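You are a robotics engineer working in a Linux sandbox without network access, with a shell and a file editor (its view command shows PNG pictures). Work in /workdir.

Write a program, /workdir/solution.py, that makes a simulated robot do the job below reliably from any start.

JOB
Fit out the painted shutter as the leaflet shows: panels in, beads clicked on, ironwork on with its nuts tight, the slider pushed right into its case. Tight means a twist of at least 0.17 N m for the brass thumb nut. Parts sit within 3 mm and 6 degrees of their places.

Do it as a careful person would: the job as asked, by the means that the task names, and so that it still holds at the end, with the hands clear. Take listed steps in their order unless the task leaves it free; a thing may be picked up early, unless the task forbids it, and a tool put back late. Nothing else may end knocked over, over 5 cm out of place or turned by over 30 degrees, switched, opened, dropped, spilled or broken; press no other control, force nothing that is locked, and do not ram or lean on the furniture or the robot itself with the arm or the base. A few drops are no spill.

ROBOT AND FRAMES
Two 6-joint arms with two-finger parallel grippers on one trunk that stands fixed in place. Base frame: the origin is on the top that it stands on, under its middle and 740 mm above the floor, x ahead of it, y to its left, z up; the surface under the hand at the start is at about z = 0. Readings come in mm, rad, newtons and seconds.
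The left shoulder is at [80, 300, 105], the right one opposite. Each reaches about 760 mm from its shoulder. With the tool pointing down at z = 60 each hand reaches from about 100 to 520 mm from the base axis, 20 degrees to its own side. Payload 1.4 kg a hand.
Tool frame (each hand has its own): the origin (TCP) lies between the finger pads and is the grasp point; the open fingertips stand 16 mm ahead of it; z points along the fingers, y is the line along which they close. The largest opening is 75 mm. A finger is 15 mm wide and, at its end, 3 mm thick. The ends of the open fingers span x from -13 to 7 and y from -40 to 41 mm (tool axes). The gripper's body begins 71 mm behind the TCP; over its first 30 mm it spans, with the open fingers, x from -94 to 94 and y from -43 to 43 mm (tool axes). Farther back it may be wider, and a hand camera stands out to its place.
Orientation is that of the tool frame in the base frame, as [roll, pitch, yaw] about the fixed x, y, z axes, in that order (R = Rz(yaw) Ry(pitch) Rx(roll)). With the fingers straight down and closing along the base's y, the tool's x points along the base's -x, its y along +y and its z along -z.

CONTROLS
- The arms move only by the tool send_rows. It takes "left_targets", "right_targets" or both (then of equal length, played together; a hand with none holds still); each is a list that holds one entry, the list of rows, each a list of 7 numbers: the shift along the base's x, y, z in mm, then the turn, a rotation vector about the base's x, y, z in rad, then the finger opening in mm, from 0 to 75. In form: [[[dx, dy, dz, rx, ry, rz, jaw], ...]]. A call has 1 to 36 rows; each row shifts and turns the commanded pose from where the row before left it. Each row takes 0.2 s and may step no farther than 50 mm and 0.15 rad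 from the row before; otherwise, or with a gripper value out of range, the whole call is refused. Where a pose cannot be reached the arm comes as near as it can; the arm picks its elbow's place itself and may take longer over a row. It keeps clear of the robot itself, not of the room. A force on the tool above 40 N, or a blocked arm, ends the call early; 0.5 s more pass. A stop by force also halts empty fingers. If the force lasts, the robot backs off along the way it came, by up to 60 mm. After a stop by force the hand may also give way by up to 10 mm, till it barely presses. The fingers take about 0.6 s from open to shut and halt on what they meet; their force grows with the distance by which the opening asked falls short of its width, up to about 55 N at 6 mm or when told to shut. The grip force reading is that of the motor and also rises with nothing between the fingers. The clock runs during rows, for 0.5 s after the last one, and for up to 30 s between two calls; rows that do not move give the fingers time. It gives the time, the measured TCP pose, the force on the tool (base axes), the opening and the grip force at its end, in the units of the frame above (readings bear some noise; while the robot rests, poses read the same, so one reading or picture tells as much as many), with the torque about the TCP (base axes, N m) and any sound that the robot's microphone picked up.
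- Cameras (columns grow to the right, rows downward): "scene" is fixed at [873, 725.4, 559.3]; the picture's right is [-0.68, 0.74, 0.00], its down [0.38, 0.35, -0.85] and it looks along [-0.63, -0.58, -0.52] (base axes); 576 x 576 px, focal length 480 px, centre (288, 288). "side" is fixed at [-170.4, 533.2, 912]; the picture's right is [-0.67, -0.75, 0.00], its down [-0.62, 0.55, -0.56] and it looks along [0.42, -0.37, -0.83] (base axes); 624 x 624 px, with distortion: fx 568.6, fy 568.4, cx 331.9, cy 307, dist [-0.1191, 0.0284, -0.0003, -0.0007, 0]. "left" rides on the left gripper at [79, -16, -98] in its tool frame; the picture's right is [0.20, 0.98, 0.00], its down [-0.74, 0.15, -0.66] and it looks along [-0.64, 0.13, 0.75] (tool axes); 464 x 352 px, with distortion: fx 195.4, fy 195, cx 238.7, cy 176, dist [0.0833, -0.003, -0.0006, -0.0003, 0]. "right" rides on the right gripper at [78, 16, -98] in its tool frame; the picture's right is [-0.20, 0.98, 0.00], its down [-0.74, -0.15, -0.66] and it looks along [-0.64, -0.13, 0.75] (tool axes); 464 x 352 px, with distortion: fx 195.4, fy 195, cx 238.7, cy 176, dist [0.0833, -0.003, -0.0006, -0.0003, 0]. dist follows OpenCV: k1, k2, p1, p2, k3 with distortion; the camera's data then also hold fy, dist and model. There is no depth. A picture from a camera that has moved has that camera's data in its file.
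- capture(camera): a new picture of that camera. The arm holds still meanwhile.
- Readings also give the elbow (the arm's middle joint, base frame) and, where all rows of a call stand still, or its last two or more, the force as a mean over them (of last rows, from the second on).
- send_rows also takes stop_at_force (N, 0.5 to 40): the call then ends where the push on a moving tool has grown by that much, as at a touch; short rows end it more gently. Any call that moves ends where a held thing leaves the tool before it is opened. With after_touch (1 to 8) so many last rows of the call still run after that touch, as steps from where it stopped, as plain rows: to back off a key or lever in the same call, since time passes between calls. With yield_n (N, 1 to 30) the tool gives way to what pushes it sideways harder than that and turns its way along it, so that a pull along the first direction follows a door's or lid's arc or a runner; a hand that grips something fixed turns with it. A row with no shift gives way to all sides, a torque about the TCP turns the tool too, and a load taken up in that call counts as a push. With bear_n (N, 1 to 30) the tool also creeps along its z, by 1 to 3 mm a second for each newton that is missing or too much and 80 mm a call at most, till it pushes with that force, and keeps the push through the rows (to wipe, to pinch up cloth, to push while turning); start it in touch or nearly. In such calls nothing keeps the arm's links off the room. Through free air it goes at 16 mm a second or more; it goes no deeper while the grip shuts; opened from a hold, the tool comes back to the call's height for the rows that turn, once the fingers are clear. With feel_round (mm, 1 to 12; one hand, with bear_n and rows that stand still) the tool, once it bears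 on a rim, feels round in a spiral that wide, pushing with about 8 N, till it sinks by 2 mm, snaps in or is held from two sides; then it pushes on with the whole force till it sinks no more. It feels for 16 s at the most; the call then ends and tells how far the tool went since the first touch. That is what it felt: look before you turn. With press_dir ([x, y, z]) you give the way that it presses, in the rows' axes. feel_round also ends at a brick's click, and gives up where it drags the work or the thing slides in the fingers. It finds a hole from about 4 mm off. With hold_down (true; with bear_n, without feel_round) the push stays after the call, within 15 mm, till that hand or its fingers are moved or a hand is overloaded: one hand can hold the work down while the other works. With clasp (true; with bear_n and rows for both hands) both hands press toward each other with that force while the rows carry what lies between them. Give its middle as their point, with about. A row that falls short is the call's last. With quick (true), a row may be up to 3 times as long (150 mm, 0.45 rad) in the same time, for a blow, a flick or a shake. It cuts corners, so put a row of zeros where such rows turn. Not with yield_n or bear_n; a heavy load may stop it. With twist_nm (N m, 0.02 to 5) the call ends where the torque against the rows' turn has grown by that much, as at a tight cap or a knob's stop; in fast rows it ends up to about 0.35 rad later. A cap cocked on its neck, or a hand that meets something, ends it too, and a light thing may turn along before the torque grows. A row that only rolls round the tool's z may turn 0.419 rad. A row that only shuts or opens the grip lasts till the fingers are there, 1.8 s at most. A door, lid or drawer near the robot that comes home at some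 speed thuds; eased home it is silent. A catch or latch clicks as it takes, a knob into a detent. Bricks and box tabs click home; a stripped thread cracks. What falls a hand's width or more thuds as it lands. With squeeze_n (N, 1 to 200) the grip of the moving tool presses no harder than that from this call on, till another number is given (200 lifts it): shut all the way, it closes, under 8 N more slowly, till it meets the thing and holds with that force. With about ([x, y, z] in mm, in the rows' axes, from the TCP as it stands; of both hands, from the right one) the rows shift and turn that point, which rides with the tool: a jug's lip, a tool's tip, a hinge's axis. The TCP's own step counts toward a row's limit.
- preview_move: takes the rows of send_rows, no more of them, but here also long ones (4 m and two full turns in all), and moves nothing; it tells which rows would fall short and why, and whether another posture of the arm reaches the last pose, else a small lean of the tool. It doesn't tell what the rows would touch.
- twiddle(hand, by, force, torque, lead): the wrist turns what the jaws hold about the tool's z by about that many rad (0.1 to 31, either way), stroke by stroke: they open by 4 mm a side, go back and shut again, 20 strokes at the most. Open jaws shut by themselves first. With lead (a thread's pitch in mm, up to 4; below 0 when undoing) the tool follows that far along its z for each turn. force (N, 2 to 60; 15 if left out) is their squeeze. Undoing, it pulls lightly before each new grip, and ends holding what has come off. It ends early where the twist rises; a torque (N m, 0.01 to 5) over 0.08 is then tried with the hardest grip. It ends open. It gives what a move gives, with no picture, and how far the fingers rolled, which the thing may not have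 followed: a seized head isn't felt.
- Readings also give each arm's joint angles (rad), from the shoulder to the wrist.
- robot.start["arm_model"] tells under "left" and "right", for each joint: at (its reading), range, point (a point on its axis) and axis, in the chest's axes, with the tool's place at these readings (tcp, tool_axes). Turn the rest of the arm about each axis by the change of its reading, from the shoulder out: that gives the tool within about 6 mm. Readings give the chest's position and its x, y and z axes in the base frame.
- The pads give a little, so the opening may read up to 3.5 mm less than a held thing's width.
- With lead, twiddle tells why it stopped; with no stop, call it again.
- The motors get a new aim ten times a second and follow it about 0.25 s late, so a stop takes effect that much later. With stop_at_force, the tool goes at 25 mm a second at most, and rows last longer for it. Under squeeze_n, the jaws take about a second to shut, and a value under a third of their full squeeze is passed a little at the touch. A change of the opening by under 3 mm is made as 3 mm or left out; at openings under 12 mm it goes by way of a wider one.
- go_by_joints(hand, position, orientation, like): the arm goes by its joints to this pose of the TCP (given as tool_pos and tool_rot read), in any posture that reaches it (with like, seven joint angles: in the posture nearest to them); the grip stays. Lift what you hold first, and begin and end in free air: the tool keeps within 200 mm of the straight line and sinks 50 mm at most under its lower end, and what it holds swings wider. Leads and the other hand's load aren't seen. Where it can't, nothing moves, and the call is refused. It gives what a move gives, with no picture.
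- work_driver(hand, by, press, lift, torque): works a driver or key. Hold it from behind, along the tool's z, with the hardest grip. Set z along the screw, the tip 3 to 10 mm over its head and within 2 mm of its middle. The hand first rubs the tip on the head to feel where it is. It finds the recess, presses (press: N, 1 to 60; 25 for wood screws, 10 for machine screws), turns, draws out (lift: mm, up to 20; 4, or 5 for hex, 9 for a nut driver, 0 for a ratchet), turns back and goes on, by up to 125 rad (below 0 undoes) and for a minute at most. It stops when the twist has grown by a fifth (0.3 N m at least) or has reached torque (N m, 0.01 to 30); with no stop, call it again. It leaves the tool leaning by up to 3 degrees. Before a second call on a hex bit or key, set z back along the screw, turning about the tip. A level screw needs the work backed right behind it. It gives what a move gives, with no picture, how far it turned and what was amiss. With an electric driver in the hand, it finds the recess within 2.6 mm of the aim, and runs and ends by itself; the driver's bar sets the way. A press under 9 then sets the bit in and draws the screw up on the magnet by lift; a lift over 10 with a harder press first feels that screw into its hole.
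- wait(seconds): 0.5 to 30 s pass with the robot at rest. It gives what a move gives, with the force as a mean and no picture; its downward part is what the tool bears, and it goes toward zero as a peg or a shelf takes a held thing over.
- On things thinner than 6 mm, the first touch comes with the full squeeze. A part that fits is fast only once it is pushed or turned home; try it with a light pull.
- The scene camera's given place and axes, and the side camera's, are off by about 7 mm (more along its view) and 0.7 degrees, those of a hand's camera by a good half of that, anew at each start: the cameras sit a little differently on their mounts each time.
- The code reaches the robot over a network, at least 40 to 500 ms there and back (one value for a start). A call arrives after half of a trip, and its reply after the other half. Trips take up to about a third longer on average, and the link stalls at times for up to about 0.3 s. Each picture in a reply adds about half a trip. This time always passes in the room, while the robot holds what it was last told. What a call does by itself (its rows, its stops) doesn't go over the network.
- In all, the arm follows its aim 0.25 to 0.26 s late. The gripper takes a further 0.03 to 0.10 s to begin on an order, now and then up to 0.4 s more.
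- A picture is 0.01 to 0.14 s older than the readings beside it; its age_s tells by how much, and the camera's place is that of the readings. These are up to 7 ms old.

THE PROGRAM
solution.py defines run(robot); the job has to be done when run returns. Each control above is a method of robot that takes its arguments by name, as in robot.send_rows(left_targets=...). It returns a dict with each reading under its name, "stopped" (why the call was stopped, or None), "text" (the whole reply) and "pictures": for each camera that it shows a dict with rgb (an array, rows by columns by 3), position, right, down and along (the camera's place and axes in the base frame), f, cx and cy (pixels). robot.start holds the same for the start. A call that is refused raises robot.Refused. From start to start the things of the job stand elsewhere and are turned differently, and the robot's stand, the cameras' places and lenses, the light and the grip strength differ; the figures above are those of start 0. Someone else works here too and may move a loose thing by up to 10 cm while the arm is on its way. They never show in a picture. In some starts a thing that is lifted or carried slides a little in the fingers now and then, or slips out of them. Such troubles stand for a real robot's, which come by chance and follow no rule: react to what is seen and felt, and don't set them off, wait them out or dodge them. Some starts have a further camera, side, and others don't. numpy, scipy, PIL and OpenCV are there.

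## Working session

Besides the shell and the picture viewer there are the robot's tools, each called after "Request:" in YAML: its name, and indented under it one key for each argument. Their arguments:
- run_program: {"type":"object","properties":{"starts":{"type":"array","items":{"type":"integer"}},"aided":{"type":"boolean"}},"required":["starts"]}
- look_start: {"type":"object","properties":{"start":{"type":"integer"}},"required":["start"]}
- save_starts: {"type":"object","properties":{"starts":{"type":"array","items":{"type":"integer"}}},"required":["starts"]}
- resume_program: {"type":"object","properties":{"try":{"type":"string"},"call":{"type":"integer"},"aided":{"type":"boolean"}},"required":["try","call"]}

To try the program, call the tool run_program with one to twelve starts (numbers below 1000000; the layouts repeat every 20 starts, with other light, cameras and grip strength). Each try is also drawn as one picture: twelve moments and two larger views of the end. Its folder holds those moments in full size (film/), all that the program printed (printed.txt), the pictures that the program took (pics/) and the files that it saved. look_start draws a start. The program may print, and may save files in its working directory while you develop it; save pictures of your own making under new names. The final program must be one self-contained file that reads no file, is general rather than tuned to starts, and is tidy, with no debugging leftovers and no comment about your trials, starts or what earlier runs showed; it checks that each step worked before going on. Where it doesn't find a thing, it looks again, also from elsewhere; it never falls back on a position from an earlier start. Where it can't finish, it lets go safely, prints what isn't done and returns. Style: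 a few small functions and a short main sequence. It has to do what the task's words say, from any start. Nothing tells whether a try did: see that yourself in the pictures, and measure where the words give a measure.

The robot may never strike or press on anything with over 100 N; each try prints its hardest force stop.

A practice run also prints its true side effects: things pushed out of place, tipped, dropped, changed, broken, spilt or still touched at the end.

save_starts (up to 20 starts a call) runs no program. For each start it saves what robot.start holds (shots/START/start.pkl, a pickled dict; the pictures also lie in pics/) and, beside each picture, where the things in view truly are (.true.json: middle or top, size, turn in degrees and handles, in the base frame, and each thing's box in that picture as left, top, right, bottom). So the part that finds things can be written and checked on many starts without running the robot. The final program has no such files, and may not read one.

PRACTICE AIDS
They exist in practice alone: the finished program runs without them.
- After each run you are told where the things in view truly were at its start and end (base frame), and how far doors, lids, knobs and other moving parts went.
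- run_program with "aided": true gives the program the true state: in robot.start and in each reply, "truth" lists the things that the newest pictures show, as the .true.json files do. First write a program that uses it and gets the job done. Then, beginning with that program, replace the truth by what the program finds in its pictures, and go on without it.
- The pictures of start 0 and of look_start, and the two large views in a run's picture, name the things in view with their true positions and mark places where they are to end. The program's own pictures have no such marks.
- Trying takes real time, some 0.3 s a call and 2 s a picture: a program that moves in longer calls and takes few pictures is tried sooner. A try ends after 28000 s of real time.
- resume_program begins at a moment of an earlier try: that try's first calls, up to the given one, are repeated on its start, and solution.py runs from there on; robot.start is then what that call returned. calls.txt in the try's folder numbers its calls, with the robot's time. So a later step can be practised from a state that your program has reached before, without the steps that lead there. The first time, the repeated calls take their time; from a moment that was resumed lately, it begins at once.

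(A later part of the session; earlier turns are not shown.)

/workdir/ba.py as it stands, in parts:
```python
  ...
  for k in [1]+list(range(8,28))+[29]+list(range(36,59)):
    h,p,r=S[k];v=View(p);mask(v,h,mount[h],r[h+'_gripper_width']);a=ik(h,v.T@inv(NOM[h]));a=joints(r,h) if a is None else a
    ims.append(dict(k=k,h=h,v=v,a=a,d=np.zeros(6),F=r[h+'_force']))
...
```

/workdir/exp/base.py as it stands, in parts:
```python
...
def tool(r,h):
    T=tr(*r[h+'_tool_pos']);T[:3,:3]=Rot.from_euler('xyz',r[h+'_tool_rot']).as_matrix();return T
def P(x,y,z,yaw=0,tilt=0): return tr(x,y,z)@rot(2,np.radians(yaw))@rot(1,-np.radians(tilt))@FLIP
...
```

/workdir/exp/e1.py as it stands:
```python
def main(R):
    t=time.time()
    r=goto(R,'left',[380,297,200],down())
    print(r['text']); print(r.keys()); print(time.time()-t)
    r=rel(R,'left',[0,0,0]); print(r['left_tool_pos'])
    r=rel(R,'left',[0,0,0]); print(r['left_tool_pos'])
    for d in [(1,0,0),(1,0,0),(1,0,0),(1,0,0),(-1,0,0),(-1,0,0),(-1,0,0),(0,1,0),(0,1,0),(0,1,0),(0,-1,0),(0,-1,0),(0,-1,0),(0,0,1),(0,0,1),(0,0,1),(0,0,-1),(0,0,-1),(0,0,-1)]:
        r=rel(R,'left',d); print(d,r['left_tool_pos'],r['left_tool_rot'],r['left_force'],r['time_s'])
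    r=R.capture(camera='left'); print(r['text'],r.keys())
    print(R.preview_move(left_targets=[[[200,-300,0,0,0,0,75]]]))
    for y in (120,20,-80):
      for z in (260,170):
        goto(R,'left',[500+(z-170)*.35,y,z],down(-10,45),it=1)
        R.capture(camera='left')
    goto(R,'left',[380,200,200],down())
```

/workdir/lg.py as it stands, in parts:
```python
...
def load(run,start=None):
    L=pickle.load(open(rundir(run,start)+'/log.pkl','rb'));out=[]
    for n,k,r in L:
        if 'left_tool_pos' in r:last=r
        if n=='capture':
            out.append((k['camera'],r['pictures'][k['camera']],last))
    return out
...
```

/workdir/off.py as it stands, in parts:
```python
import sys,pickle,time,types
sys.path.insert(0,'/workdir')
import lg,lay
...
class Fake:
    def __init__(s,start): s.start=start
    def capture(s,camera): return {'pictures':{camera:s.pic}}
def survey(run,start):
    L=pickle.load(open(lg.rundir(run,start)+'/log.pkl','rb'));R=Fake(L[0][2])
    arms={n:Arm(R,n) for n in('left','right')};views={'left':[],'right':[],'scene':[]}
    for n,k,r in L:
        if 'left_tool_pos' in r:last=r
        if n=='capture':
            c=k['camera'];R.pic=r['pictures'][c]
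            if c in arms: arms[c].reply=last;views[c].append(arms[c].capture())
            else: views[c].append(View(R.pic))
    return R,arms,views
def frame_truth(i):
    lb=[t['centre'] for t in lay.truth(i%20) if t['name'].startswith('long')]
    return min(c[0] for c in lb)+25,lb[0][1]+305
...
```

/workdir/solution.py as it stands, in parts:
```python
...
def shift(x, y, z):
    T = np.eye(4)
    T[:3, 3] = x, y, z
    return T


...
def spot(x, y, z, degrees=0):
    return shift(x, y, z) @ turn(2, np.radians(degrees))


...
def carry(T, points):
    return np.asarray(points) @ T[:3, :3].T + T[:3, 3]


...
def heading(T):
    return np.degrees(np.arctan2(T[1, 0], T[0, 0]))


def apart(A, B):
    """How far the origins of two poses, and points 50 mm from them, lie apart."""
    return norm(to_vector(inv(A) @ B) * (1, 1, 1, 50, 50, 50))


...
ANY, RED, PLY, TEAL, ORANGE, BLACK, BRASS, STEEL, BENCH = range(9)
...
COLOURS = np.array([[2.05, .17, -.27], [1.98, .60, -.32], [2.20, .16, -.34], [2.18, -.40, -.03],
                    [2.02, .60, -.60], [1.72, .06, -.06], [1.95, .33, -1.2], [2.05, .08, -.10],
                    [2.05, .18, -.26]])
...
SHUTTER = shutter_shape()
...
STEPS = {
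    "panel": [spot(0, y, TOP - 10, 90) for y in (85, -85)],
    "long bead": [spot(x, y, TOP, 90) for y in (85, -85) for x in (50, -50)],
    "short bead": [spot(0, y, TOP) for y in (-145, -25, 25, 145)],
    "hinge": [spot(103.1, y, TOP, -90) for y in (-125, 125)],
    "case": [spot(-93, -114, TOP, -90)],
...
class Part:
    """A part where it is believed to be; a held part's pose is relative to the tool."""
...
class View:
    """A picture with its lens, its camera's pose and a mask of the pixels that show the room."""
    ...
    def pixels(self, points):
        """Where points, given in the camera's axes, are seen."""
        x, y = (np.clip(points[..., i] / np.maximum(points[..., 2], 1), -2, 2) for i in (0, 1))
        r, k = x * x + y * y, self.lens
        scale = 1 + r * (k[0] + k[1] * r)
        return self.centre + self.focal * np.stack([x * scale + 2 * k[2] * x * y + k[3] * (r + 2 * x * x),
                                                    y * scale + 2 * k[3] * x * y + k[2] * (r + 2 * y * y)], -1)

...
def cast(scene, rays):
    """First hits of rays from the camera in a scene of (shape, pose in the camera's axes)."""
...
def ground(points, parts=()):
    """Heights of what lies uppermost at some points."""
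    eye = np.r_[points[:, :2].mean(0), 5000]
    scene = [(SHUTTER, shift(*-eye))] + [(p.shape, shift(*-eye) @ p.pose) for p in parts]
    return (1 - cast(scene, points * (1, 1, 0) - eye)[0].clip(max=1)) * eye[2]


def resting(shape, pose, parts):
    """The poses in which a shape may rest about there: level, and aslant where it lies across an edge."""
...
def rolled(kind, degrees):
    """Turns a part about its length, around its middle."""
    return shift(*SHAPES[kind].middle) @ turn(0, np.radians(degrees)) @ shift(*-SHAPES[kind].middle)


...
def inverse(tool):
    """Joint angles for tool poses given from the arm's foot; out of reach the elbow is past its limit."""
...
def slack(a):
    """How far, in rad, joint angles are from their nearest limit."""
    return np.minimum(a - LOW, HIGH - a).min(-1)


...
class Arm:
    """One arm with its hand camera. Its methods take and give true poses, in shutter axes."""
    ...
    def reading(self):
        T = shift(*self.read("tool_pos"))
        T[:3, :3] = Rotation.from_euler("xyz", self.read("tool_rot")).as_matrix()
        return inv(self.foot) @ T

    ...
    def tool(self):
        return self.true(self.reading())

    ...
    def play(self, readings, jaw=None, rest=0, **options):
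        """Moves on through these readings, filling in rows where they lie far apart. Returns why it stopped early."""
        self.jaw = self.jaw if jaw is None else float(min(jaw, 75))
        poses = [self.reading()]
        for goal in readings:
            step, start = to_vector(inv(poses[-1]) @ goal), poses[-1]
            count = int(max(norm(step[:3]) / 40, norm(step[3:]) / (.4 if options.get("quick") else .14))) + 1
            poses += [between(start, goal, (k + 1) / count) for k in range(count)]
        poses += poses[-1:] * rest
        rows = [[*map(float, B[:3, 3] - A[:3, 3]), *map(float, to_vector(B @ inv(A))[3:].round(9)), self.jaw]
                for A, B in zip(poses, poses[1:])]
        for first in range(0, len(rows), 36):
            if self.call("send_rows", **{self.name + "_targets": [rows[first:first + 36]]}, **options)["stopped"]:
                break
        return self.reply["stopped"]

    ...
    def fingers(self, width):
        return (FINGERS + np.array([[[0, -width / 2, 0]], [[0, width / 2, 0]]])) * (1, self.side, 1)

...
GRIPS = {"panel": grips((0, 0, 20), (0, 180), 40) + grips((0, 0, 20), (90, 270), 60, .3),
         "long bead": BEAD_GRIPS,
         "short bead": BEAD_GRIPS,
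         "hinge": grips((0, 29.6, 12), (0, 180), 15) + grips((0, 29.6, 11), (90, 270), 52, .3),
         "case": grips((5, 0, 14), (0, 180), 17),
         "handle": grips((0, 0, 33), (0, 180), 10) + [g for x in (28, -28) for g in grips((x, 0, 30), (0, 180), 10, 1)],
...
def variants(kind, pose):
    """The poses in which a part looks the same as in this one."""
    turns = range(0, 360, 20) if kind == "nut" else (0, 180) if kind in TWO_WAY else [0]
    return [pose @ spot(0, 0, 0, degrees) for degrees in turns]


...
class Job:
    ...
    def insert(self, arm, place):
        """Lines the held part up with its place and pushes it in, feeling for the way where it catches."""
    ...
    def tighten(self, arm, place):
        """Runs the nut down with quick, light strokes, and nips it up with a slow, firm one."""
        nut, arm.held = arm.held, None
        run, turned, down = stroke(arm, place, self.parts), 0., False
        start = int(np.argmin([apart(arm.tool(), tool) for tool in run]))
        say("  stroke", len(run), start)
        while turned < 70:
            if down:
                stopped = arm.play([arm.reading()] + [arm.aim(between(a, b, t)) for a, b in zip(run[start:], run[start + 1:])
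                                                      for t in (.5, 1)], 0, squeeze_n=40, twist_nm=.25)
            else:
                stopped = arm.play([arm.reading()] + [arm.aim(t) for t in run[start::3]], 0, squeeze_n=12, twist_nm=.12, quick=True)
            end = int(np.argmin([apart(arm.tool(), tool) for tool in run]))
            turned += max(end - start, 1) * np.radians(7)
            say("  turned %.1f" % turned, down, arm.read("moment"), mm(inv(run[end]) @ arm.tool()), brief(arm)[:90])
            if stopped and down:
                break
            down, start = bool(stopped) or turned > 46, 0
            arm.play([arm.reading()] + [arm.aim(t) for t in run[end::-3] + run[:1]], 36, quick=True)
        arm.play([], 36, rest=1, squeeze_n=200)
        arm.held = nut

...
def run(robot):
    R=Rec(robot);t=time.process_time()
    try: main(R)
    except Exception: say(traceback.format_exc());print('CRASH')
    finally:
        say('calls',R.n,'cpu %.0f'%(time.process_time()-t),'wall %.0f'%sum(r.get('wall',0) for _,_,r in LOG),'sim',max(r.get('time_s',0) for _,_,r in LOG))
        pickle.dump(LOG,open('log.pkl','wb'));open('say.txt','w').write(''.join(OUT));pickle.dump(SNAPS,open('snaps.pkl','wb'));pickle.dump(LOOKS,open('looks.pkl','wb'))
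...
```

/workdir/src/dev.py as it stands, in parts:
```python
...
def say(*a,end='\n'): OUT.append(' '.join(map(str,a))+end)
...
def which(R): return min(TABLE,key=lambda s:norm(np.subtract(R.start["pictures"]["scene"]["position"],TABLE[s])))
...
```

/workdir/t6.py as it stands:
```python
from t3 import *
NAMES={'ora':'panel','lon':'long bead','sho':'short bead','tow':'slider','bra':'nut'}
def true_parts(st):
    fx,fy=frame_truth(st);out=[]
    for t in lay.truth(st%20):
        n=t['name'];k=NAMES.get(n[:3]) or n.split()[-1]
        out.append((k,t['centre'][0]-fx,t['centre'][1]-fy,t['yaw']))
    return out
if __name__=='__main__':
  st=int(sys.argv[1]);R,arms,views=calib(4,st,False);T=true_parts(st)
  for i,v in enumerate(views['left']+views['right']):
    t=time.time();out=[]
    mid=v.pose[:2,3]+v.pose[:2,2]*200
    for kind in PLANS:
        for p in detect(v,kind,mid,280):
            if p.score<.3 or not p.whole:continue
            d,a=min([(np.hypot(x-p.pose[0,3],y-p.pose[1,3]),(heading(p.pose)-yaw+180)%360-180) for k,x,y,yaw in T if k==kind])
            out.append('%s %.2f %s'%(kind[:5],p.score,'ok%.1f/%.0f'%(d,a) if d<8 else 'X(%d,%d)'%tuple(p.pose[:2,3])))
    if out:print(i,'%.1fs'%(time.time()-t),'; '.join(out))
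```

```bash
cd /workdir && cat > mock.py <<'E'
"""dev only: kinematic stand-in for logic tests.  python mock.py START [slip_every]"""
import sys,pickle,copy,os,numpy as np,cv2
sys.path.insert(0,'/workdir')
import solution as S
from solution import *
from t6 import true_parts
from off import frame_truth
RGB=np.array([np.exp(c[0]/.45-(c[1]+c[2])/3)*np.exp([c[1],0,c[2]])-8 for c in COLOURS]);RGB[BENCH]=(110,95,78);RGB[STEEL]=(190,190,195);RGB[BLACK]=(40,40,40)
class Mock:
    class Refused(Exception):pass
    def __init__(s,st,slip=0):
        s.start=pickle.load(open(f'/workdir/shots/{st}/start.pkl','rb'));s.state={k:v for k,v in s.start.items() if k!='pictures'}
        s.W=shift(*frame_truth(st),0);s.arms={n:Arm(s,n) for n in('left','right')};s.T={n:a.foot@a.reading() for n,a in s.arms.items()}
        s.parts=[Part(k,spot(x,y,ground(np.array([[x,y,0.]]))[0],yaw+(90 if k=='short bead' else 0))) for k,x,y,yaw in true_parts(st)]
        s.parts+=[Part('nut',spot(x,-418,9)) for x in(-25,31,87,143)]
        for p in s.parts:
            if st in(2,19) and p.kind=='short bead' and p.pose[0,3]<-150:p.pose=resting(p.shape,spot(-170,140,0,90)@rolled(p.kind,90),[])[0]
        s.held={n:None for n in s.arms};s.w={n:75. for n in s.arms};s.t=0;s.slip=slip;s.picks=0;s.turned=0;s.rng=np.random.default_rng(st);s.doom=None
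    def reply(s,**k):
        for n,T in s.T.items():
            s.state.update({n+'_tool_pos':T[:3,3].tolist(),n+'_tool_rot':Rotation.from_matrix(T[:3,:3]).as_euler('xyz').tolist(),n+'_gripper_width':s.w[n]})
        return {**s.state,'stopped':None,'text':'','time_s':s.t,**k}
    def drop(s,n):
        p=s.held[n][0];s.held[n]=None
        if min(norm((p.pose-q)[:3,3]) for q in STEPS[p.kind])<7:
            p.pose=min((v for q in STEPS[p.kind] for v in variants(p.kind,q)),key=lambda v:apart(v,p.pose));return
        roll=90*round(np.degrees(np.arctan2(p.pose[2,1],p.pose[2,2]))/90)
        p.pose=resting(p.shape,spot(*p.pose[:3,3],heading(p.pose))@rolled(p.kind,roll),[q for q in s.parts if q is not p])[-1]
    def send_rows(s,**k):
        n='left' if 'left_targets' in k else 'right';rows=k[n+'_targets'][0];out={};assert 1<=len(rows)<=36
        for r in rows:
            q=3 if k.get('quick') else 1
            if norm(r[:3])>50*q or norm(r[3:6])>.15*q:raise s.Refused('row too long')
            T=s.T[n].copy();T[:3,3]+=r[:3];T[:3,:3]=cv2.Rodrigues(np.array(r[3:6]))[0]@T[:3,:3];s.T[n]=T;s.t+=.2;tool=inv(s.W)@T
            if slack(inverse(inv(s.arms[n].foot)@T))<-.01:print('   unreachable row',inverse(inv(s.arms[n].foot)@T).round(2))
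            if r[6]==0 and not s.held[n]:
                s.w[n]=0
                for p in s.parts:
                    for g in GRIPS[p.kind]:
                        if norm((p.pose@g.pose-tool)[:3,3])<6 and abs((p.pose@g.pose)[:3,1]@tool[:3,1])>.95:s.held[n]=(p,inv(tool)@p.pose);s.w[n]=g.width-1
                if 'twist_nm' not in k:
                    s.picks+=1;s.turned=0;s.doom=int(s.rng.integers(3,14)) if s.slip and s.picks%s.slip==0 else None
            elif r[6]>0:
                s.w[n]=r[6]
                if s.held[n]:s.drop(n)
            if s.held[n]:
                s.held[n][0].pose=tool@s.held[n][1]
                if s.doom is not None:
                    s.doom-=1
                    if s.doom<0:s.drop(n);s.w[n]=0;s.doom=None;return s.reply(stopped='it left the tool')
                if 'twist_nm' in k:
                    s.turned-=r[5]
                    if s.turned>39:return s.reply(stopped='twist')
        if k.get('bear_n',0)>20:out['heard']='snap'
        return s.reply(**out)
    def twiddle(s,**k):return s.reply(stopped='twist')
    def capture(s,camera):
        a=s.arms[camera];cam=s.T[camera]@a.given_mount;pic=dict(s.start['pictures'][camera]);pic.update(position=cam[:3,3],right=cam[:3,0],down=cam[:3,1],along=cam[:3,2])
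        v=View(pic);u=np.stack(np.meshgrid(np.arange(0,464,2)+.5,np.arange(0,352,2)+.5),-1).reshape(-1,1,2)
        K=np.array([[v.focal[0],0,v.centre[0]],[0,v.focal[1],v.centre[1]],[0,0,1]]);rays=np.c_[cv2.undistortPoints(u,K,v.lens)[:,0],np.ones(len(u))]
        back=inv(cam)@s.W;_,m,nr=cast([(SHUTTER,back)]+[(p.shape,back@p.pose) for p in s.parts],rays)
        im=cv2.resize((RGB[m]*(.7+.4*(nr@back[:3,2]))[:,None]).reshape(176,232,3).clip(0,255).astype(np.uint8),(464,352),interpolation=cv2.INTER_LINEAR)
        for f in v.pixels(carry(inv(a.given_mount),a.fingers(s.w[camera]))):cv2.fillPoly(im,[np.rint(16*np.vstack([f,(f[-1,0],400),(f[0,0],400)])).astype(np.int32)],(25,25,25),cv2.LINE_AA,4)
        pic['rgb']=im;return {'pictures':{camera:pic}}
if __name__=='__main__':
    m=Mock(int(sys.argv[1]),int(sys.argv[2]) if len(sys.argv)>2 else 0);d=f'/workdir/tmp/mock{sys.argv[1]}';os.makedirs(d,exist_ok=True);os.chdir(d);S.run(m)
    print('left over:',[(p.kind,p.pose[:3,3]) for p in m.parts if min(norm((p.pose-q)[:3,3]) for q in STEPS[p.kind])>3][:4],'time',m.t)
E
(timeout 500 python mock.py 0; cut -c1-170 tmp/mock0/say.txt | tail -32) & (timeout 500 python mock.py 19 >tmp/m19.txt 2>&1); wait; cat tmp/m19.txt; grep -v track tmp/mock19/say.txt | cut -c1-150 | tail -32
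```

```text
left over: [('panel', array([-108.,  399.,    9.])), ('panel', array([ 37., 430.,   9.])), ('hinge', array([168., 414.,   9.])), ('hinge', array([185., 274.,   9.]))] time 147.0000000000002
  near 0.83 [-111.9 -372.     8.9] at grip (-0.0 0.0 0.0 -0.0 0.0 0.0) width 23 (-0.0 0.0 0.0 -0.0 0.0 0.0)
    track 0.79 (-0.2 -0.1 -0.0 0.1 0.0 -0.0) 0.80 (-0.4 -0.1 0.4 0.1 -0.7 0.0)
    track 0.82 (-0.3 -0.1 -0.0 0.2 -0.2 -0.0) 0.82 (-1.2 -0.2 1.5 0.3 -0.4 -0.0)
    track 0.82 (-0.2 -0.1 -0.0 0.1 -0.1 -0.0) 0.83 (-0.4 -0.1 0.6 0.1 -1.1 0.0)
  hover 92 (-0.0 0.0 12.5 -0.0 0.0 0.0)
  in? 95 (0.0 -0.0 -3.0 -0.0 -0.0 0.0) F[ 0.5 -0.3  0. ] w23.0 
  eased [-93.  -45.   36.7] F[ 0.5 -0.3  0. ] w23.0 
  stroke 35 3
  turned 3.7 False [-0.02, -0.02, 0.01] (-0.0 -0.0 0.0 -0.0 0.0 -0.0) F[ 0.5 -0.3  0. ] w23.0 
  turned 7.7 False [-0.02, -0.02, 0.01] (-0.0 -0.0 0.0 -0.0 0.0 -0.0) F[ 0.5 -0.3  0. ] w23.0 
  turned 11.7 False [-0.02, -0.02, 0.01] (-0.0 -0.0 0.0 -0.0 0.0 -0.0) F[ 0.5 -0.3  0. ] w23.0 
  turned 15.8 False [-0.02, -0.02, 0.01] (-0.0 -0.0 0.0 -0.0 0.0 -0.0) F[ 0.5 -0.3  0. ] w23.0 
  turned 19.8 False [-0.02, -0.02, 0.01] (-0.0 -0.0 0.0 -0.0 0.0 -0.0) F[ 0.5 -0.3  0. ] w23.0 
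  turned 23.8 False [-0.02, -0.02, 0.01] (-0.0 -0.0 0.0 -0.0 0.0 -0.0) F[ 0.5 -0.3  0. ] w23.0 
  turned 27.9 False [-0.02, -0.02, 0.01] (-0.0 -0.0 0.0 -0.0 0.0 -0.0) F[ 0.5 -0.3  0. ] w23.0 
  turned 31.9 False [-0.02, -0.02, 0.01] (-0.0 -0.0 0.0 -0.0 0.0 -0.0) F[ 0.5 -0.3  0. ] w23.0 
  turned 35.9 False [-0.02, -0.02, 0.01] (-0.0 -0.0 0.0 -0.0 0.0 -0.0) F[ 0.5 -0.3  0. ] w23.0 
  turned 39.2 False [-0.02, -0.02, 0.01] (-0.0 -0.0 0.0 0.0 0.0 -0.0) F[ 0.5 -0.3  0. ] w23.0 
  turned 39.3 True [-0.02, -0.02, 0.01] (-0.0 -0.0 0.0 0.0 -0.0 0.0) F[ 0.5 -0.3  0. ] w23.0 
  result 123 0.84 (0.0 -0.3 -0.0 0.0 -0.0 -0.0) 0.83 (0.1 -0.4 0.3 0.0 -0.0 -0.9)
slider 123 right tilt 0 cost 0.0 (184.8 -317.3 9.0 0.0 -0.0 -90.1) -> [ -93.  -158.5   40.5]
  confirm 125 0.84 (-0.6 0.2 -0.0 -0.1 -0.0 0.2) 0.84 (-0.6 0.2 0.0 -0.1 -0.0 0.2)
  near 0.83 [ 184.9 -316.6    9. ] at grip (0.0 -0.0 0.0 0.0 0.0 0.0) width 14.5 (0.0 -0.0 0.0 0.0 0.0 0.0)
    track 0.84 (0.3 0.0 0.1 -0.2 -0.2 0.1) 0.84 (0.5 -0.1 0.2 -0.0 -1.2 0.2)
    track 0.85 (0.4 -0.0 0.1 -0.2 -0.2 0.1) 0.85 (0.3 -0.1 0.6 -0.0 -1.1 0.2)
    track 0.83 (0.3 0.0 0.0 -0.1 -0.1 0.1) 0.84 (0.4 -0.0 0.2 -0.0 -1.0 0.2)
  hover 138 (104.0 0.0 -0.0 0.0 0.0 0.0)
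  in? 141 (-3.0 -0.0 -0.0 -0.0 0.0 -0.0) F[ 0.5 -0.3  0. ] w14.5 
  pressed 26 [ -93.  -155.5   40.5] F[ 0.5 -0.3  0. ] w14.5 
  eased [ -93.  -155.5   40.5] F[ 0.5 -0.3  0. ] w14.5 
  result 148 0.83 (0.2 0.1 -0.0 -0.0 -0.0 -0.1) 0.22 (6.0 4.3 14.0 0.0 -0.0 2.8)
calls 148 cpu 67 wall 13 sim 147.0000000000002
left over: [('panel', array([-88., 382.,   9.])), ('panel', array([ 34., 382.,   9.])), ('hinge', array([145., 421.,   9.])), ('hinge', array([149., 267.,   9.]))] time 106.40000000000097
 now (-93.5 119.9 36.6 0.0 -0.0 89.5)
 view 54 0 0 0.83 0.83 (-93.8 119.8 36.6 0.0 0.1 89.8)
 view 56 180 0 0.83 0.83 (-93.6 119.8 36.7 -0.0 -0.0 89.7)
 view 58 180 35 0.78 0.78 (-93.5 119.9 36.7 -0.0 -0.0 89.8)
 view 60 270 0 0.79 0.80 (-93.3 119.9 36.7 -0.0 0.0 89.6)
 view 62 270 35 0.85 0.85 (-93.3 120.0 36.6 0.0 0.0 89.7)
topple 62 5.1016912206014 left 0 18 (0.0 166.1 50.3 0.0 -153.5 94.1)
  near 0.82 [-93.4 119.8  50.3] at grip (0.0 -0.0 -0.0 0.0 -0.0 -0.0) width 17 (0.0 -0.0 -0.0 0.0 -0.0 -0.0)
  set down (0.0 3.6 1.8 -0.0 -0.0 0.0) F[ 0.4 -0.4  0. ] w17.0 
  lies 79 0.72 (-0.2 -4.7 18.9 -153.0 -0.0 0.1)
 now (0.2 147.1 45.9 0.1 127.2 127.2)
 view 81 90 0 0.85 0.76 (-0.1 147.1 45.8 0.1 -127.2 -127.2)
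 view 83 90 35 0.82 0.74 (-0.3 147.2 45.9 0.2 127.2 127.2)
 view 85 180 0 0.80 0.73 (-0.2 147.1 45.9 -0.0 127.3 127.3)
 view 87 180 35 0.79 0.71 (0.1 147.1 45.8 0.4 -127.1 -127.1)
 view 89 270 0 0.80 0.72 (0.2 147.1 45.9 0.2 -127.2 -127.2)
 view 91 270 35 0.82 0.74 (-0.2 147.4 45.8 0.2 -127.2 -127.2)
topple 91 5.906149726762761 left 10 14 (-87.3 -317.3 13.2 -16.1 -39.0 130.3)
  near 0.81 [  0.1 160.8  45.9] at grip (-0.0 -0.0 0.0 -0.0 -0.0 0.0) width 13 (-0.0 -0.0 0.0 -0.0 -0.0 0.0)
  set down (0.0 2.2 -3.3 0.0 -0.0 -0.0) F[ 0.4 -0.4  0. ] w13.0 
  lies 108 0.84 (0.1 8.5 0.6 33.3 0.1 -0.0)
 now (-92.7 -322.5 9.0 -0.0 0.0 135.0)
short bead 108 left tilt 0 cost 0.0 (34.0 243.2 9.0 0.0 -0.0 -0.0) -> [  0.  145.   36.7]
  confirm 110 0.81 (0.1 -0.2 0.0 0.0 -0.0 0.0) 0.81 (0.1 -0.2 0.0 0.0 -0.0 0.0)
  near 0.85 [ 34.1 243.    9.1] at grip (-0.0 0.0 0.0 0.0 0.0 -0.0) width 17 (-0.0 0.0 0.0 0.0 0.0 -0.0)
  hover 123 (0.0 0.0 15.5 -0.0 -0.0 -0.0)
  in? 126 (0.0 0.0 -3.0 0.0 0.0 -0.0) F[ 0.4 -0.4  0. ] w17.0 
  pressed 18 [  0.  145.   33.7] F[ 0.4 -0.4  0. ] w17.0 
  pressed 26 [  0.  145.   33.7] F[ 0.4 -0.4  0. ] w17.0 
  eased [  0.  145.   33.7] F[ 0.4 -0.4  0. ] w17.0 
  result 134 0.83 (-0.3 0.0 -0.0 0.1 -0.0 0.0) 0.77 (0.8 2.4 -2.4 11.6 -1.7 0.3)
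calls 134 cpu 71 wall 16 sim 106.40000000000097
```

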